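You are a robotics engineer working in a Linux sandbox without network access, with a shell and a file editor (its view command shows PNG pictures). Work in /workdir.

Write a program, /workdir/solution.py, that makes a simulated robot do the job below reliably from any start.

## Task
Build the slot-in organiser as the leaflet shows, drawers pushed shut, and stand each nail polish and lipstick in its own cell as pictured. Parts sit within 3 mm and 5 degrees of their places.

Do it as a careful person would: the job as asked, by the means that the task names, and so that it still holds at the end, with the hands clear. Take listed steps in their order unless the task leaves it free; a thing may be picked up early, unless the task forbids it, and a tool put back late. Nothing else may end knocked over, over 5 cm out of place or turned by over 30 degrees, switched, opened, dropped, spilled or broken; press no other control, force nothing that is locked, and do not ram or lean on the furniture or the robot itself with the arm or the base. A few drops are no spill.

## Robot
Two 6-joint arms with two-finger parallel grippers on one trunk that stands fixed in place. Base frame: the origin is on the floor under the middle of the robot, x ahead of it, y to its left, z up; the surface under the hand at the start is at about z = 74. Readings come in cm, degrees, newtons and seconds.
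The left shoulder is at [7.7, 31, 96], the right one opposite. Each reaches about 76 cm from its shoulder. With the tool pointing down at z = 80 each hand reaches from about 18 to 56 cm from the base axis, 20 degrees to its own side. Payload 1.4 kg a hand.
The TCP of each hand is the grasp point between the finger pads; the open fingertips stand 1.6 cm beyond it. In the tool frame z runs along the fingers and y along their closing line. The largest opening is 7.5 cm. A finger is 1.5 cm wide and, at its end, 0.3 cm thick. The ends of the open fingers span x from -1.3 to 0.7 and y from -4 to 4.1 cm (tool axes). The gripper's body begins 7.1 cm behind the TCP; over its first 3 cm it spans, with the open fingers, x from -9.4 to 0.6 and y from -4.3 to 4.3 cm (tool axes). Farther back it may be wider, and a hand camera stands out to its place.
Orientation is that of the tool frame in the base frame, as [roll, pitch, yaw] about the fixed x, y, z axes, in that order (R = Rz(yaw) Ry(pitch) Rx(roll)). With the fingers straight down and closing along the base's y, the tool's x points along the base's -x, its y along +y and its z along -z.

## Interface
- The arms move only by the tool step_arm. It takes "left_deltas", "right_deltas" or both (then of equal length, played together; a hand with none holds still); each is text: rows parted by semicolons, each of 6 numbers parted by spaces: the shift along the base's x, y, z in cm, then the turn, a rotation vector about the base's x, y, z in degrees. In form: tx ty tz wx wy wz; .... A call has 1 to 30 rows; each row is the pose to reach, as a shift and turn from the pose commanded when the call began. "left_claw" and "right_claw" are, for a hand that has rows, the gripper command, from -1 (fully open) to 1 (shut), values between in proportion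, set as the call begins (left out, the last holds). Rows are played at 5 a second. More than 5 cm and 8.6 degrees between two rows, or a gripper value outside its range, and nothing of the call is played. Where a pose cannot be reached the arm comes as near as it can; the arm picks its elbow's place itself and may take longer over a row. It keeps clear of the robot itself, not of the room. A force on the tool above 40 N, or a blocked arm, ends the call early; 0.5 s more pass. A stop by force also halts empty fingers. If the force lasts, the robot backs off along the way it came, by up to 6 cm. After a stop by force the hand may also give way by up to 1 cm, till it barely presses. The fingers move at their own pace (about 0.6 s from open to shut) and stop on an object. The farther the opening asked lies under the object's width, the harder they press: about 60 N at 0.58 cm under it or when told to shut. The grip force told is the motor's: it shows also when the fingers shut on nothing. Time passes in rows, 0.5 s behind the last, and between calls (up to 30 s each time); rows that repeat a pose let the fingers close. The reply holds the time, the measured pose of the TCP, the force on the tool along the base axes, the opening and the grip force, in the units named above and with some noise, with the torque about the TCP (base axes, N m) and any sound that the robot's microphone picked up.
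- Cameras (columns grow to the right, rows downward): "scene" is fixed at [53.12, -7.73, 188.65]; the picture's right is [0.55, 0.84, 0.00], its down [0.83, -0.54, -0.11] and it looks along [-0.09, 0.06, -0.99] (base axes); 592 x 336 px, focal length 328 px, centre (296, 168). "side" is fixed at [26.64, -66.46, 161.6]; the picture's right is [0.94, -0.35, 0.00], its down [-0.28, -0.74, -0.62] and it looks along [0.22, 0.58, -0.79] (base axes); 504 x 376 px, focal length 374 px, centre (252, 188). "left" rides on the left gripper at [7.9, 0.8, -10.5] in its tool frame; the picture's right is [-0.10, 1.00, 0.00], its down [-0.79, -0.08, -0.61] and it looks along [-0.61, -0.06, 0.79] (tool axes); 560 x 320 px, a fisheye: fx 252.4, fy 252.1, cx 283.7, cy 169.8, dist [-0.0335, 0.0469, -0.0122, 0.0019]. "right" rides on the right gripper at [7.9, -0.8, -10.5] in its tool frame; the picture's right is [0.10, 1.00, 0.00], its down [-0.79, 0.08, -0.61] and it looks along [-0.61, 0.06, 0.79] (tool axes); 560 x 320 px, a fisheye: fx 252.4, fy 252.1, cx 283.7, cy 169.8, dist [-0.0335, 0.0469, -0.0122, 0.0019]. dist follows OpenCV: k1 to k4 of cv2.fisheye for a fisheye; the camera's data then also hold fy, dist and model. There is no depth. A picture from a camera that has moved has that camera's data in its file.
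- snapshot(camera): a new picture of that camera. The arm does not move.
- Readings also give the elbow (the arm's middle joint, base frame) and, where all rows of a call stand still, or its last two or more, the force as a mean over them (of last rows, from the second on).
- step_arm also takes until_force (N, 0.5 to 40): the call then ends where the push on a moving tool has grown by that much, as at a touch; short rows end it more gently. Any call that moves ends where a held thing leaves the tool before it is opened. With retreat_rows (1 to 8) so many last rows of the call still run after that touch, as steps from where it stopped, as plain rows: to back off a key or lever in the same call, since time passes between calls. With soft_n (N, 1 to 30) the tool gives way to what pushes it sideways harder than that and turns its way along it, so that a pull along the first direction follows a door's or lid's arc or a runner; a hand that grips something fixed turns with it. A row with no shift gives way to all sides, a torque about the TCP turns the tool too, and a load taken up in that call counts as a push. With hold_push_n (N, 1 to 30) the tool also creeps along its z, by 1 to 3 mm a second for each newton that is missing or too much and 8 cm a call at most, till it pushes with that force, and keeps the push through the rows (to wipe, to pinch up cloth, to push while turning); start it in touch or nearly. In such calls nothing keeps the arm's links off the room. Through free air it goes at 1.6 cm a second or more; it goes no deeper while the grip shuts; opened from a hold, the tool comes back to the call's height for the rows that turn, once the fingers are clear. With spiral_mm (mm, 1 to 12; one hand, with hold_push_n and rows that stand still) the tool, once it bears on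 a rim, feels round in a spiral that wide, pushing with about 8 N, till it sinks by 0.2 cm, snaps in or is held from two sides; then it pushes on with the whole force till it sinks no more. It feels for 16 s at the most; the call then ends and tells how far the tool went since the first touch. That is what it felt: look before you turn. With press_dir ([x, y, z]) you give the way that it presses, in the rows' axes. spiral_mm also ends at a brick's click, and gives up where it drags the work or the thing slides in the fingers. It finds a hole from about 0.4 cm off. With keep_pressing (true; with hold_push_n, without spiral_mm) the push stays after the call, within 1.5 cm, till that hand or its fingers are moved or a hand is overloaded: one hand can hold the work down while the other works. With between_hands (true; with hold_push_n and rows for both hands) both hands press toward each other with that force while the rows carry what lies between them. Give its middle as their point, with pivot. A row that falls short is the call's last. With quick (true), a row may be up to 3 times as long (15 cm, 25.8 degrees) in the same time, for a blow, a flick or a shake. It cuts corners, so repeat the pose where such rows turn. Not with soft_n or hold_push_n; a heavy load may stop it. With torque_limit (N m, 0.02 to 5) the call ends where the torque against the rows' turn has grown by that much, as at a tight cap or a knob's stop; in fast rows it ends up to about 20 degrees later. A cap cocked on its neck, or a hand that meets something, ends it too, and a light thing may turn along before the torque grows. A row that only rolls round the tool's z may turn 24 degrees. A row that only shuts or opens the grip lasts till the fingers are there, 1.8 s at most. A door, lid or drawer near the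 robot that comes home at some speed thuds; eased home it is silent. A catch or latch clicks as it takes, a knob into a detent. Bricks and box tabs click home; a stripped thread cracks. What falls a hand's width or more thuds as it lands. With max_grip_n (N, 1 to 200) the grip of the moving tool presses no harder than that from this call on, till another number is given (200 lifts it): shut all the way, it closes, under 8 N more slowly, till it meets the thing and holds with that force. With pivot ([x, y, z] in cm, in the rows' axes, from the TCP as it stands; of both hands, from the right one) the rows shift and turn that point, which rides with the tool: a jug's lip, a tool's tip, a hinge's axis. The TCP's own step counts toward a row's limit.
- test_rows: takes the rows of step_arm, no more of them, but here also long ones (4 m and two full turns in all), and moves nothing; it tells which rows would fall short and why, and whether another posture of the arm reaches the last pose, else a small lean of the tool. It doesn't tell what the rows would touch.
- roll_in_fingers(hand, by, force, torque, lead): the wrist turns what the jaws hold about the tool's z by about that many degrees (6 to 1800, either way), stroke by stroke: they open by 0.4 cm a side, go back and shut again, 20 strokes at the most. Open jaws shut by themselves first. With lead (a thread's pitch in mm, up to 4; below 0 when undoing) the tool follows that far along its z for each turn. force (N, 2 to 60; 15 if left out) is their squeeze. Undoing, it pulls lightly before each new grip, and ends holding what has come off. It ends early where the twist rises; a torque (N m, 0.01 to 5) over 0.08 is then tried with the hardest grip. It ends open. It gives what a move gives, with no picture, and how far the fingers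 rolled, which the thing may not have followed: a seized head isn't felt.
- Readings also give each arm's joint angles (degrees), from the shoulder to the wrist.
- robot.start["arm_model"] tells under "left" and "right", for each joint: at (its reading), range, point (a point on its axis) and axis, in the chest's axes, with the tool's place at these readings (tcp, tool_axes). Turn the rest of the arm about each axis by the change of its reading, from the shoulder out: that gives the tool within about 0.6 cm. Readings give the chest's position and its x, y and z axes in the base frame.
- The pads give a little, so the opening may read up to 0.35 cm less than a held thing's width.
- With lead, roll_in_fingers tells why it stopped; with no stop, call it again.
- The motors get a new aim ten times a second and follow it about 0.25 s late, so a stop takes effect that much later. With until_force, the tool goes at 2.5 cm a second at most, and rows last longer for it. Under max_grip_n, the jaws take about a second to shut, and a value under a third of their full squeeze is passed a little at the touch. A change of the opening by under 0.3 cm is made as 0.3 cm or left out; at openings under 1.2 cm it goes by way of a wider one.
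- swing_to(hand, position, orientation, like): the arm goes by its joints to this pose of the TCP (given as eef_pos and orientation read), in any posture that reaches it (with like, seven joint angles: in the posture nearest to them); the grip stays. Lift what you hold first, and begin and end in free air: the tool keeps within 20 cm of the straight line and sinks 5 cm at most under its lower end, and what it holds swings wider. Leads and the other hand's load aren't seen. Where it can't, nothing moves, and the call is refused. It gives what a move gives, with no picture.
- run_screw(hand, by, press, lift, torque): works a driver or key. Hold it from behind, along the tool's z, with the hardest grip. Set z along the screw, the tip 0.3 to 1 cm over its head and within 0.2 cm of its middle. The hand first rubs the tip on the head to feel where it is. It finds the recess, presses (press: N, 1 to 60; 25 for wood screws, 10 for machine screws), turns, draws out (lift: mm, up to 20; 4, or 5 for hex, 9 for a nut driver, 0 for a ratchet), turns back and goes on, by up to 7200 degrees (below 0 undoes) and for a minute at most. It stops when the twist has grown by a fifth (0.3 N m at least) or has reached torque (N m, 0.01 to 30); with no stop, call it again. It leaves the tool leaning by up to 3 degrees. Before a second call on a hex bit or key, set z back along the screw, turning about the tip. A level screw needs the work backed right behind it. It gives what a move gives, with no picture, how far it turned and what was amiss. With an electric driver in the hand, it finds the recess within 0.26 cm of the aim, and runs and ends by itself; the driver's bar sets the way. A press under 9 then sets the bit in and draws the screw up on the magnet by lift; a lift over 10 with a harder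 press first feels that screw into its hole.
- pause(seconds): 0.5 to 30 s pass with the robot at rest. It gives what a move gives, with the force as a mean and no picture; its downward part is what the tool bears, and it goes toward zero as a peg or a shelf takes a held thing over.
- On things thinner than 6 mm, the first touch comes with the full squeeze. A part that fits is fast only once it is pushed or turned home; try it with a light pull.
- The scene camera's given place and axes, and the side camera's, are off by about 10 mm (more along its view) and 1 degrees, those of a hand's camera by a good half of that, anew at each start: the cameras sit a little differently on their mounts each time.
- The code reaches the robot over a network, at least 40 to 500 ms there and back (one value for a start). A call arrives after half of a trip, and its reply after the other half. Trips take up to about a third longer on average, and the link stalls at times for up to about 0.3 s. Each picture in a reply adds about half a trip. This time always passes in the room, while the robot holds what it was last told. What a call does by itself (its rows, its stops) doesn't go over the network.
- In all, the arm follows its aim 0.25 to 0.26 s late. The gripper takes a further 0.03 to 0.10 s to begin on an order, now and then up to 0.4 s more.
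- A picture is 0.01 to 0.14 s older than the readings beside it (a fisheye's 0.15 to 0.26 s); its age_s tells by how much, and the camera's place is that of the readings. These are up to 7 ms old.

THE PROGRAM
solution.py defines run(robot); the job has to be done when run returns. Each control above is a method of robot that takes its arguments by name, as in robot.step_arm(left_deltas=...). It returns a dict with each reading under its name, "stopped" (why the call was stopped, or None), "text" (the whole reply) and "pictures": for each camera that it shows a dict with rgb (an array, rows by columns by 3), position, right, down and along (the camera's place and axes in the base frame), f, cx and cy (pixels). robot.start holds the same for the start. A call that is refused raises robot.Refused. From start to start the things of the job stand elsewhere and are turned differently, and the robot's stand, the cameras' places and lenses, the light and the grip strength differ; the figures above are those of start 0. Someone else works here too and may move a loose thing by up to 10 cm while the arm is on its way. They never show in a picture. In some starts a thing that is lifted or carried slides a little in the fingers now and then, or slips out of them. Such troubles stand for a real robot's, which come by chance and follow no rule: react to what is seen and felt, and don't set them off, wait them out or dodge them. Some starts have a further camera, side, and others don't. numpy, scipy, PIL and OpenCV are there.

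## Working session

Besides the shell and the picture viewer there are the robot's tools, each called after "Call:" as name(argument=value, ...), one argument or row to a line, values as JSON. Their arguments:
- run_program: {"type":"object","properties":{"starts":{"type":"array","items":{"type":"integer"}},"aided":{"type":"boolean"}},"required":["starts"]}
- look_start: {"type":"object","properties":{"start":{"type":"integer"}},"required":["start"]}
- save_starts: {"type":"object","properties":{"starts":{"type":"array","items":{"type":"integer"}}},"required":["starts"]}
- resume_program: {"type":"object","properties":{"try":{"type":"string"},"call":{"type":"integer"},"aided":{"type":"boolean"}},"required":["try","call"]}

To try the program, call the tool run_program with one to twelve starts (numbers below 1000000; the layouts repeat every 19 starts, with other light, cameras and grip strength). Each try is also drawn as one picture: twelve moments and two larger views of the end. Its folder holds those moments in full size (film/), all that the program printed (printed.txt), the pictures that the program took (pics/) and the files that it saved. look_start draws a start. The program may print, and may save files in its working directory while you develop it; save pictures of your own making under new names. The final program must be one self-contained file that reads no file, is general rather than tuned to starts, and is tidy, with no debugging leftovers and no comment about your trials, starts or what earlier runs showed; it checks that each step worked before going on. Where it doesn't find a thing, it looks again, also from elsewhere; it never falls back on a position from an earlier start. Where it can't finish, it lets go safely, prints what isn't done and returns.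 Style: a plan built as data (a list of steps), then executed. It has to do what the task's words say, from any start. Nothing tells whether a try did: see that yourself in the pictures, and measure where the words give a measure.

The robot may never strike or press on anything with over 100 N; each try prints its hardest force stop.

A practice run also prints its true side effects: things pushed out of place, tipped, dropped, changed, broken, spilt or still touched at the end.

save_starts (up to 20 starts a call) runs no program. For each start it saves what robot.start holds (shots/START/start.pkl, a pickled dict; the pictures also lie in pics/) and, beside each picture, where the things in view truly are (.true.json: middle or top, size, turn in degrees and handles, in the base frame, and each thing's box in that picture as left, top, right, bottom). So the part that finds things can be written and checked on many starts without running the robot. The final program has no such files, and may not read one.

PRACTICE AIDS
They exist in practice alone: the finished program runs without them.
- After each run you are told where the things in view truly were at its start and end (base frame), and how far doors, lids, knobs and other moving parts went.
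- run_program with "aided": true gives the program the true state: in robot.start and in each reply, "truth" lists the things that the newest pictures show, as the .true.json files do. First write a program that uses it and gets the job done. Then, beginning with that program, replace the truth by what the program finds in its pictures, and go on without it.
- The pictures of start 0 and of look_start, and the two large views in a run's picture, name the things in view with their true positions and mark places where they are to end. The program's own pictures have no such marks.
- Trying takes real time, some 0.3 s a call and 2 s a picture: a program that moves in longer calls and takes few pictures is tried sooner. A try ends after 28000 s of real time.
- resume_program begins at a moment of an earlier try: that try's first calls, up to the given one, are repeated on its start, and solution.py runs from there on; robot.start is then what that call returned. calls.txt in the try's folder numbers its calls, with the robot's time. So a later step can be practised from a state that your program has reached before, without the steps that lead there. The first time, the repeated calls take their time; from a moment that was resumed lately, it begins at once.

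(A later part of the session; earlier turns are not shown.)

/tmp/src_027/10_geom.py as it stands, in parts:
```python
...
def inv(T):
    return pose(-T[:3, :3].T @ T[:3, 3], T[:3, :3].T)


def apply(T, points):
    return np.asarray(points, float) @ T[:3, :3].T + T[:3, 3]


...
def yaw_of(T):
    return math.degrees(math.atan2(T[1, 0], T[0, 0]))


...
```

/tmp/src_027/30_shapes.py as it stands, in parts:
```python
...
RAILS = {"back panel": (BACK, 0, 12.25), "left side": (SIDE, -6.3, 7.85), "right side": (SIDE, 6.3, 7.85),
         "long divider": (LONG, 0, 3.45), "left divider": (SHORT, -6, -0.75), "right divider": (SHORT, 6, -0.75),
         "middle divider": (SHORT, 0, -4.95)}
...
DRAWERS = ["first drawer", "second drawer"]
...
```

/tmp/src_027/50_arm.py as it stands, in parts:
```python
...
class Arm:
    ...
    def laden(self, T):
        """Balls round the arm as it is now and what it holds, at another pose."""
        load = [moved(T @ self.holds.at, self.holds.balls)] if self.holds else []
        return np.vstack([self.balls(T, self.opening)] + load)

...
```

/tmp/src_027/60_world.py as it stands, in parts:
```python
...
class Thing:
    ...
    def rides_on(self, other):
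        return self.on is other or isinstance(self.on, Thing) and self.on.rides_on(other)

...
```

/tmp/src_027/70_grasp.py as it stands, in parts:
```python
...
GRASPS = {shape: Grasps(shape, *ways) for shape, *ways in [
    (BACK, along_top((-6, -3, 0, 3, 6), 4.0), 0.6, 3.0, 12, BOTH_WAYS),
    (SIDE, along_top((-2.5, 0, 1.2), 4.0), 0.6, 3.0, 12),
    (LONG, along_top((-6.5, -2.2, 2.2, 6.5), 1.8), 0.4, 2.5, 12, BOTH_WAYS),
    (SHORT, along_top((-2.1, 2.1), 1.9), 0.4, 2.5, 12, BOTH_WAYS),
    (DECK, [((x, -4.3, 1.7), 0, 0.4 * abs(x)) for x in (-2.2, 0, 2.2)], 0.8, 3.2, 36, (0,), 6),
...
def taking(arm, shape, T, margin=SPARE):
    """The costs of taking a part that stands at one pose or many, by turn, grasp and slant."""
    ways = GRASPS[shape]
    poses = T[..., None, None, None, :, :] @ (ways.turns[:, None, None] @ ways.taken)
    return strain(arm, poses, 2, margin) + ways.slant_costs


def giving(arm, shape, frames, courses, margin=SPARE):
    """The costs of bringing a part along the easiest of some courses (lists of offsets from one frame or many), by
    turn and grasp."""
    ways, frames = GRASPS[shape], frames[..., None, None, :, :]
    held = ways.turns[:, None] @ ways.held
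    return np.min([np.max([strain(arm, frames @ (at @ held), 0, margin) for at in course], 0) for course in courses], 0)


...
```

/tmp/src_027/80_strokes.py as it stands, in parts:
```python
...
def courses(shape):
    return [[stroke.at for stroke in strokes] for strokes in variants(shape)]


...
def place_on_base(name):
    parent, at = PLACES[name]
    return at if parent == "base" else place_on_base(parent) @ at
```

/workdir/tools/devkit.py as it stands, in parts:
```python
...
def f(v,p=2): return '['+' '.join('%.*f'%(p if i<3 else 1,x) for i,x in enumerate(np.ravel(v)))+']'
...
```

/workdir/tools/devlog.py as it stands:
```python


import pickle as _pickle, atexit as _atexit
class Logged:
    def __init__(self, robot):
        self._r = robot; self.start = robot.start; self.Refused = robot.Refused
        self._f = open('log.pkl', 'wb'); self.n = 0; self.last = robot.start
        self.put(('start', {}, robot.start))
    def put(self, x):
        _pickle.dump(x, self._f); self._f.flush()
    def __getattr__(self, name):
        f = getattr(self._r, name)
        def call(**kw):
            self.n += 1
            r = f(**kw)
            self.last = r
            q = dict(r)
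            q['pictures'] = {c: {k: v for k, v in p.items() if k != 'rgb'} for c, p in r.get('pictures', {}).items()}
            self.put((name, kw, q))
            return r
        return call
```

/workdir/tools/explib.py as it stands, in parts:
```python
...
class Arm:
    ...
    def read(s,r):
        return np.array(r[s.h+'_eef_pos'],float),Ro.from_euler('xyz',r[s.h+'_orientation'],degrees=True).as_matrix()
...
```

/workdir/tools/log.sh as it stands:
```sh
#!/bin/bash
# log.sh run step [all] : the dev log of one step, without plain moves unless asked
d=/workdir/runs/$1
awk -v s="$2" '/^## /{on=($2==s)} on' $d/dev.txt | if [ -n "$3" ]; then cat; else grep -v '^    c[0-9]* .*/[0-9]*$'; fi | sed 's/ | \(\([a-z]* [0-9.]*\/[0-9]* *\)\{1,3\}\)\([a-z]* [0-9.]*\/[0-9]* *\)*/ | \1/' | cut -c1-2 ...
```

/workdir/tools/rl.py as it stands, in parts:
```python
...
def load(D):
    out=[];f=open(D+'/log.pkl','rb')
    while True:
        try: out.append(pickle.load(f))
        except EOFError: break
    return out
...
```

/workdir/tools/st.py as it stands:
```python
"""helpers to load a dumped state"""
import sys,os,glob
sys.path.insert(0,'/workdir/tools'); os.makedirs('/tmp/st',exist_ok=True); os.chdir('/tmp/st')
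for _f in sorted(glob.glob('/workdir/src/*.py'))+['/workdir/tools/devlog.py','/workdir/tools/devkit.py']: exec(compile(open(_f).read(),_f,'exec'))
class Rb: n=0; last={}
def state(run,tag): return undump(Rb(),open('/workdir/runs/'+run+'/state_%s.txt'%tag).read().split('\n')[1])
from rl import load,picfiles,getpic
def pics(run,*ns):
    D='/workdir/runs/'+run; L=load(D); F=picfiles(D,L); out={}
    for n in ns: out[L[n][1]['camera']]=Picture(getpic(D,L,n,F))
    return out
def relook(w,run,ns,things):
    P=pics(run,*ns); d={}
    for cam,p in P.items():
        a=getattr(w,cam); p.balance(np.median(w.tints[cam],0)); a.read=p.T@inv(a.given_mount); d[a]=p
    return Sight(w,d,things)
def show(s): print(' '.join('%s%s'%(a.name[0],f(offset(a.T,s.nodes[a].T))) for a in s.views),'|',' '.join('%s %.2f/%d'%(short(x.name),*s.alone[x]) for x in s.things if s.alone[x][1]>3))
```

```bash
cd /workdir; grep -A1 '^  L' runs/027_start20/dev.txt | grep -v '^--' | sed 's/ | .*//' | paste - - | awk '{$2="";print}' | sed 's/yaw [-0-9.\/]* tilt [-0-9.\/]*//g' | cut -c1-170 | awk 'NR%2==1' | head -50; echo; awk '{print $1,$2,$3,"|",$10,$11,$12,$13,$14,$15}' runs/027_start20/errs.txt | grep '^r' | awk 'NR%2==1' | tail -22
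```

```text
L6  l[-0.52 0.35 0.02 -0.5 2.7 -1.9] truth bacpan err[0.64 -0.43 0.01] 
L8  r[0.03 0.15 0.43 0.8 3.1 0.1] truth dec err[0.19 -0.83 0.00] 
L10  r[-0.07 -0.59 0.27 2.0 1.0 0.1] truth bas err[-0.06 0.82 0.00] 
L10  r[-0.17 0.30 0.37 1.8 1.0 -0.3] truth bas err[-0.13 1.82 0.01] 
L12  r[0.38 0.08 -0.12 -0.3 -0.0 -0.1] truth firdra err[-1.02 -1.52 -0.00] 
L14  r[0.35 -0.11 0.03 0.1 0.8 -0.1] truth firdra err[-0.90 -1.10 0.00] 
L16  r[0.71 0.47 -0.31 -1.6 1.1 -0.8] truth firdra err[-1.98 -1.60 -0.01] 
L18  r[0.02 0.12 0.28 0.3 0.7 -0.3] truth secdra err[1.09 -1.37 0.00] 
L20  l[-0.21 0.63 0.25 -0.1 -0.7 0.2] truth purlip err[2.68 -21.43 0.01] 
L28  l[-1.10 -0.35 -0.39 0.4 -0.2 0.1] truth purlip err[2.33 13.91 1.61] 
L36  r[1.23 -1.59 0.34 2.0 1.0 0.8] truth bas err[0.17 0.12 -0.02] 
L47  r[0.21 0.07 -0.13 -0.7 0.9 -0.0] truth bas err[0.07 0.19 -0.00]  yelpol err[0.13 0.33 -0.08] 
L51  r[-0.01 -0.01 -0.11 0.1 0.0 -0.0] truth bas err[0.09 0.04 -0.01]  yelpol err[0.13 0.33 -0.08] 
L60  r[-0.55 0.07 0.02 -0.2 -0.3 -0.0] truth yelpol err[0.12 0.08 -0.08]  bas err[0.16 0.03 0.00] 
L68  r[0.44 -0.35 -0.04 0.0 0.1 0.2] truth yelpol err[0.04 -0.11 -0.22] 
L76  l[-0.49 0.10 0.54 0.2 -0.4 -0.2] truth bacpan err[0.30 -0.02 0.02] 
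L88  l[-0.74 0.41 -0.00 0.1 -0.4 0.2] r[-0.42 -1.04 1.34 1.1 -1.3 -1.3] truth bacpan err[0.03 0.02 0.09]  bas err[0.15 0.04 0.01] 
L99  l[0.05 -0.04 -0.17 0.1 0.1 0.1] r[-0.01 -0.03 0.03 -0.0 -0.0 -0.1] truth bacpan err[0.07 -0.01 -0.02]  bas err[0.12 -0.01 -0.00] 
L107  l[-0.88 0.40 -0.19 0.9 -0.9 -0.2] truth lefsid err[0.31 0.16 -0.00] 
L117  l[0.22 0.77 -0.13 -0.1 -0.0 -0.1] r[-0.57 0.41 -0.65 0.1 -1.7 -0.6] truth lefsid err[0.10 0.14 0.36]  bas err[0.11 0.12 0.01] 
L120  l[-0.00 0.01 -0.06 -0.1 0.0 0.0] r[0.03 -0.00 0.01 0.0 -0.1 -0.0] truth lefsid err[0.03 0.12 -0.08]  bas err[0.08 0.09 0.01] 
L136  l[0.05 -0.01 0.09 -0.0 0.1 -0.0] r[-0.00 -0.00 -0.00 -0.0 -0.1 -0.0] truth lefsid err[0.06 0.10 -0.04]  bas err[0.13 0.11 -0.00] 
L141  l[0.11 0.05 0.07 0.0 -0.0 -0.1] truth rigsid err[0.22 0.10 0.03] 
L152  l[0.02 0.07 -0.04 0.1 -0.1 0.0] r[0.03 0.05 -0.02 0.1 -0.0 0.1] truth rigsid err[-0.00 -0.07 -0.03]  bas err[0.07 -0.03 0.01] 
L168  l[0.08 0.10 0.07 0.0 0.1 -0.0] r[0.00 0.02 -0.02 0.0 0.0 0.0] truth rigsid err[0.01 -0.07 -0.02]  bas err[0.10 -0.05 0.01] 
L173  r[-0.04 0.03 0.02 0.0 0.2 -0.1] truth dec err[0.03 0.01 0.03] 
L182w  r[1.09 -2.04 0.10 1.2 1.2 -0.0] l[-0.83 -0.67 0.69 -0.5 2.2 -1.5] truth dec err[0.05 -0.03 -0.00]  bas err[0.08 -0.03 -0.00] 
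L185w  r[0.14 -0.09 0.07 0.3 -0.1 0.2] l[-0.01 0.07 0.02 0.0 0.1 0.3] truth dec err[-0.01 -0.05 0.03]  bas err[0.06 0.01 -0.00] 
L188w  r[0.04 0.00 0.09 0.2 -0.1 0.0] l[0.04 0.01 0.06 -0.0 -0.1 0.1] truth dec err[-0.02 -0.02 0.05]  bas err[0.04 0.04 -0.01] 
L196w  r[-0.11 -0.12 -0.19 0.4 -0.4 -0.4] l[-0.02 -0.04 0.13 -0.1 -0.2 -0.2] truth dec err[0.06 0.05 0.03]  bas err[0.15 0.01 0.00] 
L203  r[0.86 0.65 -0.16 -0.9 1.2 -0.3] truth firdra err[-0.11 -0.21 -0.03] 
L206  r[0.14 -0.00 -0.03 -0.0 0.2 -0.0] truth firdra err[-0.01 -0.08 -0.06] 

r 31.68 55.26 | 0.09 0.27 -0.32 0.19 2.95 2.18
r 36.24 102.39 | -0.12 0.11 0.1 0.88 4.26 2.73
r 42.46 129.5 | -0.47 -1.8 -0.5 -1.04 5.3 2.63
r 8.46 99.59 | -0.52 -1.68 -0.44 -0.12 4.85 2.46
r 3.9 0.7 | -0.22 -1.23 -0.28 -0.94 4.19 2.77
r 16.46 31.37 | -0.0 -0.67 -0.29 -0.52 4.26 2.75
r 18.54 164.58 | -0.36 -0.27 -0.31 -0.2 4.26 2.54
r 29.98 52.1 | -0.58 -1.35 -1.9 -1.92 6.03 2.33
r 0.03 0.02 | -0.64 -1.38 -1.97 -2.03 5.95 2.38
r 10.54 60.15 | 0.15 -0.66 -1.01 -1.5 2.52 1.76
r 0.04 0.08 | 0.14 -0.65 -1.05 -1.52 2.45 1.83
r 17.5 61.54 | 0.38 0.64 -0.02 1.59 0.75 1.41
r 0.11 0.14 | 0.38 0.64 0.05 1.48 0.84 1.38
r 32.71 134.12 | -0.0 0.54 -0.39 0.83 4.08 2.7
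r 42.47 30.46 | -0.63 -1.67 -0.44 -0.76 5.01 2.55
r 0.12 0.46 | -0.73 -1.73 -0.5 -1.03 5.03 2.34
r 3.81 0.07 | -0.58 -1.64 -0.4 -1.03 4.68 2.55
r 4.82 1.58 | -0.49 0.8 -0.22 0.61 4.32 3.25
```

```bash
cd /workdir; tools/log.sh 027_start29 7 all | grep -v truth | sed -n 8,30p | cut -c1-190; cat > /tmp/t4.py <<'EOF'
exec(open('/workdir/tools/st.py').read())
for run,tag,n in [('027_start29','f7_0',172),('027_start27','f24_0',686),('027_start32','f9_0',306)]:
    w=state(run,tag); L=load('/workdir/runs/'+run)
    print(run,[l for l in L[n][2]['text'].split('\n') if 'hand' in l][0][:330])
    a,b=w.left.laden(w.left.T),w.right.laden(w.right.T); D=cdist(a[:,:3],b[:,:3])-a[:,3:]-b[:,3]; i,j=np.unravel_index(D.argmin(),D.shape)
    print(' gap %.1f'%D.min(),'left',i,len(a),f(apply(inv(w.left.T),a[i,:3])),a[i,3],'right',j,f(apply(inv(w.right.T),b[j,:3])),b[j,3],'err',f(w.left.error),f(w.right.error))
    a,b=w.left.laden(w.left.read),w.right.laden(w.right.read); D=cdist(a[:,:3],b[:,:3])-a[:,3:]-b[:,3]; print(' by readings %.1f'%D.min(), w.left.joints, w.right.joints)
EOF
python3 /tmp/t4.py
```

```text
    c147 t339 r n9 at[61.8 -34.3 77.2] off[-0.08 0.01 -0.05 0.0 0.2 -0.1] F[-1 -1 -0] w3.16/0
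    c148 t341 r n4 at[61.6 -34.3 77.6] off[-0.28 0.03 0.33 0.0 0.3 -0.3] F[-0 0 -1] w0.78/52
    c149 t343 r n9 at[61.3 -34.2 79.2] off[-0.05 0.03 -0.13 -0.1 -0.4 0.2] F[2 -1 -3] w0.78/52
    c150 t350 l n26 at[20.9 42.5 103.2] off[-0.05 -0.02 0.16 0.4 -0.2 0.1] F[0 1 0] w1.80/0
    c151 t355 r n24 at[36.1 1.6 86.4] off[0.06 0.08 0.08 0.1 -0.2 0.0] F[-0 0 -1] w0.78/52
    c152 t362 l n30 at[46.8 13.1 100.1] off[0.02 0.03 -0.09 -0.1 0.3 -0.0] F[-0 1 -0] w1.80/0
    c153 t364 l n2 at[46.8 13.0 100.0] off[0.09 -0.07 -0.20 -0.1 0.2 -0.1] F[1 -1 1] w7.48/0
  L155 0.4s r[-0.67 0.88 0.44 0.5 0.7 -0.6] l[-0.33 0.71 -0.23 -2.0 1.4 0.0] | dec 0.92/513 bas 0.91/71 bacpan 0.84/68 grip[0.06 0.01 0.02 0.1 -0.0 0.0]
    c156 t368 r n9 at[37.0 0.8 85.4] off[0.09 -0.01 0.23 0.0 -0.8 -0.1] F[0 0 -1] w0.78/52
  L158 0.3s r[-0.04 0.04 -0.00 0.0 0.1 0.0] l[-0.01 0.03 0.00 0.1 -0.0 0.1] | dec 0.91/498 bas 0.87/67 bacpan 0.90/14 grip[-0.00 -0.00 0.00 -0.0 0.0 0.0]
    c159 t371 r n4 at[37.0 0.8 85.2] off[0.02 0.03 0.03 0.3 -0.5 0.2] F[0 -0 -1] w0.78/52
  L161 0.3s r[0.02 -0.01 -0.01 -0.0 0.0 0.0] l[-0.01 -0.02 0.01 -0.0 0.0 0.0] | dec 0.91/497 bas 0.89/64 bacpan 0.98/13 grip[0.00 0.00 -0.00 0.0 -0.0 -0.0]
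    c162 t374 r n6 at[37.0 0.9 84.2] off[-0.01 0.11 -0.16 0.2 -0.2 0.2] F[0 1 -1] w0.78/52
   stroke spot [0.18 -0.47 0.26] want [0.30 -0.50 0.45] rot [4.2 4.2 0.2] want [4.0 4.0 0.0]
    c163 t377 r n11 at[36.9 1.4 84.0] off[-0.09 0.04 -0.21 0.3 0.0 0.1] F[-1 -2 -2] w0.78/52
   stroke spot [-0.32 -0.57 0.04] want [-0.25 -0.50 0.30] rot [4.0 4.3 0.1] want [4.0 4.0 0.0]
    c164 t382 r n21 at[37.0 1.4 83.3] off[-0.02 0.07 -0.16 -0.0 -0.2 0.0] F[1 0 -1] w0.78/52
   stroke spot [-0.07 -0.51 -0.00] want [0.00 -0.50 0.15] rot [4.2 -0.0 0.0] want [4.0 0.0 0.0]
    c165 t385 r n11 at[37.6 1.3 83.3] off[0.05 -0.01 -0.04 -0.1 -0.2 -0.1] F[-1 0 2] w0.78/52
   stroke spot [0.01 0.16 0.06] want [0.00 0.10 0.10] rot [4.2 -0.1 -0.1] want [4.0 0.0 0.0]
    c166 t391 r n25 at[37.7 1.4 83.4] off[-0.01 0.02 0.08 0.1 -0.2 0.0] F[-0 1 -1] w0.78/52
   stroke spot [-0.03 0.00 0.11] want [0.00 0.00 0.00] rot [0.2 0.1 0.0] want [0.0 0.0 0.0]
    c167 t394 r n11 at[37.6 1.2 83.3] off[-0.10 -0.10 0.00 -0.1 -0.1 -0.1] F[-1 -0 4] w0.78/52
027_start29 right hand out of reach, approached as far as the arm can: row 5 (row 5: the arm would meet the other arm; short by 0.6 cm and 0.0 degrees)
 gap 6.0 left 56 84 [-7.90 1.10 -8.60] 1.7 right 83 [-5.32 0.93 -23.91] 4.6 err [-0.29 0.12 -0.15 -0.3 0.2 -0.8] [-0.15 0.81 0.04 -1.2 -2.7 -0.8]
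 by readings 4.8 [  18.84   29.13   63.13   80.53   66.36 -108.54] [ 44.09  41.4   75.62  55.79  78.21 -46.79]
027_start27 right hand out of reach, approached as far as the arm can: row 5 (row 5: the arm would meet the other arm; short by 0.5 cm and 3.0 degrees)
 gap 6.3 left 83 84 [-3.72 -0.22 -24.00] 4.6 right 79 [-2.85 20.13 -24.69] 4.6 err [-0.14 -0.22 0.02 1.6 -0.5 -0.8] [-0.19 0.43 0.15 0.3 -0.3 -0.3]
 by readings 6.3 [  59.27   38.95   66.53   73.7    93.93 -107.75] [ 16.37  50.65  54.85  75.07  84.2  -83.81]
027_start32 right hand out of reach, approached as far as the arm can: row 6 (row 6: the arm would meet the other arm; short by 0.4 cm and 1.0 degrees)
 gap 7.2 left 12 84 [-1.39 -3.94 0.40] 0.23721223021582738 right 57 [-7.90 3.20 -8.60] 1.7 err [-0.80 0.40 -0.02 -0.3 0.5 -0.4] [-0.27 0.96 -0.22 0.4 -2.2 5.4]
 by readings 6.1 [   3.59   20.93   91.28   55.82   51.23 -101.97] [ 49.8   60.98  43.4   71.35 118.52   7.67]
```

```bash
cd /workdir; tools/log.sh 027_start24 6 all | grep -v truth | cut -c1-170 | sed -n 1,48p; cat > /tmp/t1.py <<'EOF'
exec(open('/workdir/tools/st.py').read())
def table(w,site,rack,m=0.7,names=None):
    for name in names or ["deck", *RAILS, *DRAWERS]:
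        x=w[name]; out=[]
        if x.rides_on(w['base']): continue
        T=rack@x.at if x.on is w['rack'] else x.T
        for a in w.arms:
            t=taking(a,x.shape,T,m).min((0,2)); g=giving(a,x.shape,site@place_on_base(name),courses(x.shape),m).min(0)
            out.append('%s take %.1f give %.1f both %.1f'%(a.name[0],t.min(),g.min(),(t+g+GRASPS[x.shape].costs).min()))
        print('   %-15s'%name,' | '.join(out))
for run in ['027_start24']:
    w=state(run,'2'); print(run,'site',f(w.site[:3,3]),yaw_of(w.site),'near',f(w.rack_near[:3,3]),'home',f(w.rack_home[:3,3]),f(w.left.error))
    table(w,w.site,w.rack_near,2.2,['right side'])
    w=state(run,'6'); print(run,'base',f(w['base'].T[:3,3]),yaw_of(w['base'].T),'rack',f(w['rack'].T[:3,3]),f(w.left.error))
    table(w,w['base'].T,w['rack'].T,0.7,['right side'])
EOF
python3 /tmp/t1.py
```

```text
## 6 fit_in right side 0
    c137 t296 l n16 at[54.3 22.1 86.0] off[0.10 0.06 -0.21 0.4 -0.2 -0.0] F[-1 -1 -0] w1.81/0
  L138 0.2s l[1.01 -1.49 0.85 -1.6 0.5 -0.8] | rigsid 0.99/47 rac 0.95/66 londiv 0.98/50 
    c139 t298 l n2 at[54.3 22.1 86.0] off[0.10 0.03 -0.20 0.2 0.2 0.2] F[-2 -0 -0] w3.02/0
    c140 t300 l n9 at[52.5 22.1 82.5] off[0.08 -0.09 -0.18 -0.0 -0.1 0.2] F[1 1 0] w3.02/0
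  L141 0.2s l[-0.03 -0.04 0.15 -0.2 0.1 -0.1] | rigsid 0.79/65 rac 0.94/72 londiv 0.98/40 
    c142 t303 l n10 at[52.5 20.4 80.2] off[-0.01 0.07 0.14 -0.0 -0.1 0.3] F[-0 1 1] w3.02/0
    c143 t305 l n4 at[52.4 20.4 80.1] off[-0.06 0.08 0.06 -0.2 -0.0 0.3] F[-1 1 2] w0.51/58
    c144 t307 l n8 at[52.2 20.5 81.7] off[-0.11 0.06 -0.20 -0.0 0.4 0.1] F[1 -1 -0] w0.51/58
    c145 t312 r n20 at[21.0 -42.5 103.2] off[0.06 0.07 0.08 -0.1 -0.2 0.2] F[2 0 0] w7.44/0
    c146 t319 l n30 at[49.3 2.4 90.0] off[2.23 9.02 1.42 -26.6 7.2 41.3] F[-1 2 -1] w0.49/58
    c147 t323 l n14 at[47.1 -6.7 88.6] off[0.00 -0.05 0.04 -0.2 0.0 -0.1] F[-1 -0 0] w0.49/57
    c148 t328 r n24 at[40.2 -29.4 99.2] off[-0.09 -0.04 -0.25 -0.0 0.3 -0.1] F[1 -1 -1] w7.44/0
  L150 0.4s l[0.66 -1.88 1.25 -2.7 -0.2 -1.7] r[0.30 0.18 -0.64 -0.6 0.1 0.4] | rigsid 0.87/67 bas 0.96/226 bacpan 0.94/99 grip[0.01 -0.03 0.15 -0.2 0.0 0.1]
    c151 t332 l n10 at[47.1 -8.9 87.9] off[0.03 0.04 0.04 -0.0 0.0 0.2] F[-2 3 0] w0.49/58
  L153 0.3s l[0.11 -0.06 -0.07 -0.0 0.1 -0.1] r[-0.06 0.01 -0.10 0.0 0.2 0.0] | rigsid 0.86/67 bas 0.94/195 bacpan 0.95/104 grip[0.02 -0.00 0.01 0.0 -0.3 0.0]
    c154 t334 l n4 at[47.1 -9.0 87.6] off[-0.00 0.07 -0.16 0.3 -0.0 -0.0] F[-0 0 -1] w0.49/58
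  L156 0.3s l[-0.01 -0.02 -0.02 0.0 -0.0 -0.0] r[-0.05 -0.01 -0.06 0.0 0.1 -0.0] | rigsid 0.87/67 bas 0.97/197 bacpan 0.95/107 grip[-0.00 0.00 -0.01 0.0 0.1 -0.0]
    c157 t337 l n4 at[47.1 -9.0 87.6] off[-0.03 0.09 -0.12 0.3 0.0 0.1] F[0 1 -1] w0.49/58
  L159 0.3s l[-0.01 0.00 -0.00 -0.0 -0.0 -0.0] r[-0.03 -0.01 -0.04 -0.0 0.1 0.0] | rigsid 0.89/67 bas 0.96/197 bacpan 0.95/107 grip[-0.00 -0.00 0.00 -0.0 0.0 -0.0]
    c160 t339 l n6 at[47.0 -9.0 86.7] off[-0.14 0.01 -0.32 0.3 0.7 0.0] F[-0 0 0] w0.49/58
   stroke spot [0.85 -0.15 5.66] want [1.00 -0.30 6.00] rot [-5.4 0.4 0.0] want [-6.0 0.0 0.0]
    c161 t342 l n9 at[46.9 -8.8 86.4] off[-0.03 -0.16 -0.43 -0.0 0.5 0.0] F[1 -3 -1] w0.49/58
   stroke spot [0.84 0.05 5.35] want [1.00 0.15 5.80] rot [-5.8 0.4 0.1] want [-6.0 0.0 0.0]
    c162 t345 l n11 at[47.0 -9.2 85.7] off[-0.34 -0.00 -0.60 -1.6 -0.4 -0.4] F[1 -2 -1] w0.49/58
   stroke spot [0.67 0.02 4.67] want [1.00 0.00 5.30] rot [-1.6 0.5 -0.4] want [0.0 0.0 0.0]
    c163 t347 l n9 at[47.9 -9.0 85.5] off[-0.05 -0.16 1.18 -1.1 -2.4 -0.8] F[-2 1 2] w0.49/58
   stroke spot [0.93 -0.37 4.16] want [0.90 0.00 2.90] rot [-2.1 6.6 -1.0] want [0.0 8.0 0.0]
    c164 t349 l n3 at[47.9 -9.2 86.2] off[-0.01 -0.19 0.64 -0.1 -0.4 -0.2] F[-2 2 0] w0.49/58
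    c165 t351 l n9 at[47.5 -9.0 87.7] off[-0.35 0.27 -0.04 0.2 0.1 -0.2] F[0 0 -1] w0.49/58
FAILED the right side did not slip in
== f6_0 call 165 cpu 29
## 6 fit_in right side 1
    c166 t360 l n30 at[50.8 -1.9 91.5] off[-6.33 -3.93 9.20 18.5 -43.8 -59.0] F[-5 2 -1] w0.49/58
    c167 t364 l n19 at[57.1 1.9 82.4] off[0.02 -0.14 0.14 -0.1 -0.2 0.2] F[-2 1 0] w0.49/58
  L168 0.2s l[0.66 -0.97 0.19 -2.5 -1.4 -2.2] | rigsid 0.93/39 bas 0.87/248 bacpan 0.93/142 grip[-0.04 -0.01 0.12 0.0 0.2 -0.1]
    c169 t367 l n8 at[56.1 2.5 80.2] off[-0.07 -0.18 -0.13 0.0 -0.0 -0.2] F[2 -1 -0] w0.49/57
    c170 t369 l n5 at[56.1 2.5 80.0] off[-0.10 -0.14 0.13 -0.0 0.1 -0.1] F[-1 -1 3] w0.49/58
    c171 t370 l n3 at[55.9 2.2 80.2] off[-0.12 -0.30 0.14 -0.1 -0.1 -0.1] F[-4 1 -1] w0.49/58
    c172 t371 l n2 at[56.0 2.4 80.2] off[-0.06 -0.17 0.12 -0.1 -0.1 -0.0] F[0 0 1] w1.79/0
    c173 t374 l n9 at[56.0 4.2 83.3] off[-0.01 -0.08 -0.23 0.2 0.2 0.1] F[1 -2 -0] w1.79/0
  L174 0.1s l[0.21 -0.12 0.22 -0.2 0.1 0.1] | rigsid 0.76/62 bas 0.88/238 bacpan 0.94/150 
FAILED the right side was held in a way that does not reach its place
== f6_1 call 174 cpu 31
## 6 fit_in right side 2
    c175 t376 l n6 at[56.3 4.8 87.2] off[0.17 -0.06 0.31 -0.2 -0.2 0.2] F[0 1 -1] w1.79/0
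  L176 0.1s l[-0.24 0.15 -0.05 0.8 -0.1 -0.0] | rigsid 0.82/49 bas 0.84/188 bacpan 0.96/107 
    c177 t378 l n2 at[56.2 4.9 87.2] off[0.13 -0.03 0.24 -0.1 -0.3 0.2] F[-1 1 0] w3.00/0
027_start24 site [42.00 0.00 74.00] -59.99999999999999 near [45.67 27.10 74.00] home [51.67 27.04 74.00] [-0.11 0.69 -0.17 -1.5 5.1 3.3]
   right side      l take 0.1 give 0.8 both 5.1 | r take inf give 0.0 both inf
027_start24 base [41.72 -0.22 74.00] -56.458559102596176 rack [45.55 27.21 74.00] [-1.09 1.77 -0.13 -0.4 5.4 3.2]
   right side      l take 0.0 give 3.4 both 8.0 | r take inf give 0.0 both inf
```

```bash
cd /workdir; ls; wc -l src/*; cat src/10_geom.py src/50_arm.py
```

```text
exp
pics
runs
shots
solution.py
src
st
start0
tools
v
   127 src/10_geom.py
    61 src/20_cam.py
   214 src/30_shapes.py
    57 src/35_gripper.py
   251 src/40_fit.py
   203 src/50_arm.py
   361 src/60_world.py
   202 src/65_find.py
   115 src/70_grasp.py
   138 src/72_motion.py
   161 src/75_survey.py
   129 src/80_strokes.py
   244 src/82_handling.py
   284 src/85_steps.py
    38 src/88_recover.py
    43 src/90_plan.py
  2628 total
import collections
import functools
import itertools
import math

import cv2
import numpy as np
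from scipy import ndimage
from scipy.spatial import ConvexHull, cKDTree
from scipy.spatial.distance import cdist
from scipy.spatial.transform import Rotation

# ----------------------------------------------------------------------------------------------
# Poses: 4 x 4 matrices, in centimetres and degrees
# ----------------------------------------------------------------------------------------------

RAD = math.pi / 180
UP = np.array([0.0, 0.0, 1.0])


def unit(v):
    v = np.asarray(v, float)
    return v / (np.linalg.norm(v, axis=-1, keepdims=True) + 1e-12)


def rot(vector):
    """The rotation matrix of a rotation vector in degrees."""
    v = np.asarray(vector, float) * RAD
    angle = math.sqrt(v @ v)
    if angle < 1e-12:
        return np.eye(3)
    x, y, z = v / angle
    k = np.array([[0, -z, y], [z, 0, -x], [-y, x, 0]])
    return np.eye(3) + math.sin(angle) * k + (1 - math.cos(angle)) * k @ k


def rotvec(R):
    return Rotation.from_matrix(R).as_rotvec(degrees=True)


def pose(p=(0, 0, 0), R=None):
    T = np.eye(4)
    T[:3, 3] = p
    if R is not None:
        T[:3, :3] = R
    return T


def shift(x=0.0, y=0.0, z=0.0):
    return pose((x, y, z))


def turn(x=0.0, y=0.0, z=0.0):
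    return pose(R=rot((x, y, z)))


def flat(x, y, z, yaw):
    return pose((x, y, z), rot((0, 0, yaw)))


def inv(T):
    return pose(-T[:3, :3].T @ T[:3, 3], T[:3, :3].T)


def apply(T, points):
    return np.asarray(points, float) @ T[:3, :3].T + T[:3, 3]


def moved(T, balls):
    return np.c_[apply(T, balls[:, :3]), balls[:, 3]]


def about(point, vector):
    """The turn by a rotation vector about a point."""
    return pose(point, rot(vector)) @ pose(-np.asarray(point, float))


def rotated(covariance, R):
    both = np.kron(np.eye(2), R)
    return both @ covariance @ both.T


def step(six):
    return pose(six[:3], rot(six[3:]))


def offset(A, B):
    """Shift and turn that lead from A to B, in the axes of A."""
    D = inv(A) @ B
    return np.r_[D[:3, 3], rotvec(D[:3, :3])]


def blend(A, B, share):
    R = rot(share * rotvec(B[:3, :3] @ A[:3, :3].T)) @ A[:3, :3]
    return pose(A[:3, 3] + share * (B[:3, 3] - A[:3, 3]), R)


def apart(A, B):
    """Distance and angle between two poses."""
    d = offset(A, B)
    return np.linalg.norm(d[:3]), np.linalg.norm(d[3:])


def yaw_of(T):
    return math.degrees(math.atan2(T[1, 0], T[0, 0]))


def tilt_of(T):
    return math.degrees(math.acos(min(1.0, max(-1.0, T[2, 2]))))


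def wrap(angle):
    return (angle + 180.0) % 360.0 - 180.0


def skew(v):
    return np.array([[0, -v[2], v[1]], [v[2], 0, -v[0]], [-v[1], v[0], 0]])


def adjoint(T):
    """Carries a small step (cm, degrees) in the axes of T over to the outer axes."""
    A = np.zeros((6, 6))
    A[:3, :3] = A[3:, 3:] = T[:3, :3]
    A[:3, 3:] = skew(T[:3, 3]) @ T[:3, :3] * RAD
    return A




# ----------------------------------------------------------------------------------------------
# The arms
# ----------------------------------------------------------------------------------------------

DOWN = turn(y=180)
LIMITS = np.array([[-148, 173], [-88, 118], [22, 175], [-88, 88], [2, 178], [-118, 118]], float)
UPPER_ARM, FOREARM, ELBOW_SET = 26.4, math.hypot(24.5, 6), math.degrees(math.atan2(6, 24.5))
WRIST = np.array([-4.4, 0, -16.63])
STIFFNESS = np.array([80, 80, 80, 10, 10, 10]) * RAD  # N m for a degree that a joint trails its command
FRICTION = np.array([0.12, 0.33, 0.12, 0.18, 0.2, 0.22])  # degrees that a joint trails as it moves
REST = np.array([-40.0, -15.0, 105.0, 80.0, 90.0, 0.0])


@functools.lru_cache
def hand_balls(opening):
    """Balls (x, y, z, radius) that fill the fingers, the gripper and its camera, in the tool's axes."""
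    x0, x1, thick, z = np.array(FINGER)[::-1].T
    balls = []
    for at in (1.4, 0.9, 0.4, -0.3, -1.1, -2.1, -3.3, -4.7, -6.2):
        radius, low, high = np.interp(at, z, thick) / 2, np.interp(at, z, x0), np.interp(at, z, x1)
        across = np.linspace(low + radius, high - radius, max(3, round((high - low) / (2.2 * radius + 0.3))))
        balls += [(x, side * (opening / 2 + radius), at, radius) for x in across for side in (-1, 1)]
    balls += [(x, y, -8.6, 1.7) for x in (-7.9, -5.6, -3.2, -0.9) for y in (-3.2, -1.1, 1.1, 3.2)]
    balls += [(-4.4, y, -12, 3.6) for y in (-1.5, 1.5)] + [(2, 0, -12.5, 2.4), (5, 0, -13, 2.4), (8.5, 0, -11.5, 2.9)]
    return np.array(balls + [(*WRIST, 4.6)])


BULK = np.array([(x, y, -8.6, 1.7) for x in (-7.9, -0.9) for y in (-3.2, 3.2)] + [(8.5, 0, -11.5, 2.9), (-4.4, 0, -12, 4.6)])


def trunk_gaps(points, radii):
    """The distance from balls to the plate that the arms stand on."""
    ahead, above = points[..., 0] - 16.0, points[..., 2] - 88.5
    return np.hypot(np.maximum(ahead, 0), np.maximum(above, 0)) + np.minimum(np.maximum(ahead, above), 0) - radii


class Arm:
    """One arm: its kinematics, its readings, and how far the hand truly lies from them."""

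    def __init__(self, name, start):
        self.name, self.side = name, 1 if name == "right" else -1
        self.foot, self.wall = np.array([6.0, -30.0 * self.side, 96.0]), -100.0 * self.side
        self.take(start)
        self.aim, self.sent = self.read.copy(), self.read.copy()
        self.joints, self.drag = self.solve(self.read)[0], np.zeros(6)
        self.push, self.spot, self.trim = np.zeros(3), np.zeros(3), np.zeros(3)
        self.lens = Picture(start["pictures"][name])
        self.given_mount = inv(self.read) @ self.lens.T
        self.mount = self.given_mount.copy()
        self.error = np.zeros(6)
        self.doubt = np.diag([0.5, 0.5, 0.5, 2.2, 2.2, 2.2]) ** 2
        self.seen_at = self.read.copy()
        self.holds = None

    def take(self, reply):
        """Takes over the readings of a reply."""
        angles = reply[self.name + "_orientation"]
        self.read = pose(reply[self.name + "_eef_pos"], Rotation.from_euler("xyz", angles, degrees=True).as_matrix())
        self.opening = reply[self.name + "_grip_width"]
        self.squeeze = reply[self.name + "_gripper_force"]
        self.force = np.array(reply[self.name + "_wrist_force"], float)

    def solve(self, T):
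        """Joint angles for one pose or many, and the slack to the limits of reach (about cm; below 0 if beyond)."""
        R = T[..., :3, :3]
        W = T[..., :3, 3] + R @ WRIST - self.foot
        phi = np.arctan2(W[..., 1], W[..., 0])
        c, s = np.cos(phi), np.sin(phi)
        out, across = c[..., None] * R[..., 0, :] + s[..., None] * R[..., 1, :], c[..., None] * R[..., 1, :]
        across = across - s[..., None] * R[..., 0, :]
        pitch = np.arctan2(-out[..., 2], -R[..., 2, 2])
        swing, roll = np.arcsin(np.clip(across[..., 2], -1, 1)), np.arctan2(-across[..., 0], across[..., 1])
        r, z = np.hypot(W[..., 0], W[..., 1]) - 2 + 7.4 * np.sin(pitch), W[..., 2] + 7.4 * np.cos(pitch)
        a, b, far = UPPER_ARM, FOREARM, np.hypot(r, z)
        span = np.minimum(far, a + b - 0.15)
        shoulder = np.arctan2(r, z) - np.arccos(np.clip((a * a + span * span - b * b) / (2 * a * span), -1, 1))
        elbow = np.arccos(np.clip((span * span - a * a - b * b) / (2 * a * b), -1, 1)) + ELBOW_SET * RAD
        q = np.stack([self.side * phi, shoulder, elbow, pitch - shoulder - elbow + math.pi,
                      math.pi / 2 - self.side * swing, -self.side * roll], -1) / RAD
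        room = np.minimum(q - LIMITS[:, 0] + (0, 0, 90, 0, 0, 0), LIMITS[:, 1] - q).min(-1)
        return q, np.minimum(a + b - far, room / 5)

    def slack(self, T):
        """How far one pose or many are from the limits of reach, from the trunk and from the wall."""
        bulk = BULK[:, :3] @ np.swapaxes(T[..., :3, :3], -1, -2) + T[..., None, :3, 3]
        gaps = np.minimum(trunk_gaps(bulk, BULK[:, 3]) + 0.5, self.wall_gaps(bulk, BULK[:, 3]) - 1)
        return np.minimum(self.solve(T)[1], gaps.min(-1))

    def wall_gaps(self, points, radii):
        """The distance from balls to the wall at this arm's end of the table; the links need more room there."""
        return self.side * (points[..., 1] - self.wall) - radii - np.where(radii > 4, 5.5, 1)

    def links(self, q):
        """The tool's pose for joint angles, and the places of shoulder, elbow, forearm's end and wrist."""
        plane, pitch = rot((0, 0, self.side * q[0])), q[1] + q[2] + q[3] - 180
        parts = [(0, (2, 0, 0)), (q[1], (0, 0, UPPER_ARM)), (q[1] + q[2] - 90, (24.5, 0, 6)), (pitch, (0, 0, -7.4))]
        points = self.foot + np.cumsum([plane @ rot((0, angle, 0)) @ part for angle, part in parts], 0)
        R = plane @ rot((0, pitch, 0)) @ rot((self.side * (90 - q[4]), 0, 0)) @ rot((0, 0, -self.side * q[5]))
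        R = R @ DOWN[:3, :3]
        return pose(points[3] - R @ WRIST, R), points

    def jacobian(self, q):
        """The shift (cm) and turn (degrees) of the tool for a degree of each joint, in the room's axes."""
        T, points = self.links(q)
        plane = rot((0, 0, self.side * q[0]))
        swing = plane @ rot((0, q[1] + q[2] + q[3] - 180, 0))[:, 0]
        axes = np.array([self.side * UP, *[plane[:, 1]] * 3, -self.side * swing, self.side * T[:3, 2]])
        levers = T[:3, 3] - np.array([self.foot, *points, points[3]])
        return np.vstack([np.cross(axes, levers).T * RAD, axes.T])

    def command(self, read, push, spot):
        """The pose to ask for so that the soft joints get to a reading against their friction, bear what the hand
        holds and push with a force (room axes) at a spot (tool axes)."""
        q = np.clip(self.solve(read)[0], *LIMITS.T)
        self.drag, self.joints = np.clip(self.drag + (q - self.joints) / 0.15, -1, 1), q
        forces = [(push, spot)]
        if self.holds:
            forces.append((self.holds.weight * UP, apply(self.holds.at, self.holds.middle)))
        J = self.jacobian(q)
        torque = sum(force @ J[:3] / RAD + np.cross(read[:3, :3] @ at, force) @ J[3:] for force, at in forces) / 100
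        trimmed = self.solve(pose(self.trim) @ read)[0]
        return self.links(np.clip(trimmed + FRICTION * self.drag + torque / STIFFNESS, *LIMITS.T))[0]

    def balls(self, T, opening):
        """Balls round the hand and the links of the arm, in the room."""
        shoulder, elbow, end, _ = self.links(self.solve(T)[0])[1]
        links = np.vstack([np.linspace(shoulder, elbow, 5)[2:], np.linspace(elbow, end, 6)[1:]])
        return np.vstack([moved(T, hand_balls(round(opening, 1))), np.c_[links, np.full(len(links), 4.6)]])

    def laden(self, T):
        """Balls round the arm as it is now and what it holds, at another pose."""
        load = [moved(T @ self.holds.at, self.holds.balls)] if self.holds else []
        return np.vstack([self.balls(T, self.opening)] + load)

    def plane(self, T):
        """The turn of the plane that the arm works in at a pose."""
        W = apply(T, WRIST) - self.foot
        return rot((0, 0, math.atan2(W[1], W[0]) / RAD))

    def true(self, read):
        """The true pose for a reading."""
        plane = self.plane(read)
        return pose(read[:3, 3] + plane @ self.error[:3], rot(plane @ self.error[3:]) @ read[:3, :3])

    def reading(self, true):
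        """The readings at which the hand has one true pose or many."""
        read = np.array(true)
        for _ in range(2 if read.ndim == 2 else 1):
            W = read[..., :3, 3] + read[..., :3, :3] @ WRIST - self.foot
            phi = np.arctan2(W[..., 1], W[..., 0])
            c, s, zero = np.cos(phi), np.sin(phi), 0 * phi
            plane = np.stack([c, -s, zero, s, c, zero, zero, zero, zero + 1], -1).reshape(np.shape(phi) + (3, 3))
            read[..., :3, 3] = true[..., :3, 3] - plane @ self.error[:3]
            read[..., :3, :3] = plane @ rot(-self.error[3:]) @ np.swapaxes(plane, -1, -2) @ true[..., :3, :3]
        return read

    @property
    def T(self):
        return self.true(self.read)

    def spread(self, wider=1.0):
        """The covariance of the true pose, in the tool's axes; it grows with the way since the last look."""
        far, angle = np.array(apart(self.seen_at, self.read)) + 8 * (wider - 1)
        shifted, turned = min(0.5, 0.06 + 0.015 * far + 0.005 * angle), min(1.6, 0.2 + 0.025 * far + 0.012 * angle)
        grown = self.doubt + np.diag([shifted] * 3 + [turned] * 3) ** 2 * wider**2
        return rotated(grown, self.read[:3, :3].T @ self.plane(self.read))

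    def learn(self, true, covariance):
        """Takes over a true pose that was seen."""
        back = self.plane(self.read).T
        self.error = np.r_[back @ (true[:3, 3] - self.read[:3, 3]), back @ rotvec(true[:3, :3] @ self.read[:3, :3].T)]
        self.doubt, self.seen_at = rotated(covariance, back @ self.read[:3, :3]), self.read.copy()

    def outward(self, T, lean):
        """A pose leant about its TCP so that the fingers point away from the arm's foot."""
        way = unit((T[:3, 3] - self.foot) * (1, 1, 0))
        return about(T[:3, 3], lean * np.cross(way, UP)) @ T

    def within_reach(self, T):
        """A true pose, leant outward as little as it takes to reach it."""
        leant = np.array([self.outward(T, lean) for lean in range(0, 42, 2)])
        return leant[np.argmax(np.minimum(self.slack(self.reading(leant)), 1.2))]


def paced(start, poses, pace, turning):
    """One pose for each row along a list of poses: at most `pace` cm and `turning` degrees from row to row."""
    poses = [start] + list(poses)
    costs = [max(far / pace, angle / turning, 1e-6) for far, angle in map(apart, poses, poses[1:])]
    marks = np.r_[0, np.cumsum(costs)]
    count = max(1, math.ceil(marks[-1] - 1e-3))
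    if count > 3:
        speeds = np.r_[0.3, 0.7, np.ones(count - 2), 0.7, 0.3]
    else:
        speeds = np.ones(count)
    rows = []
    for mark in np.cumsum(speeds) / speeds.sum() * marks[-1]:
        k = min(np.searchsorted(marks, mark), len(costs))
        rows.append(blend(poses[k - 1], poses[k], min(1.0, (mark - marks[k - 1]) / costs[k - 1])))
    return rows
```

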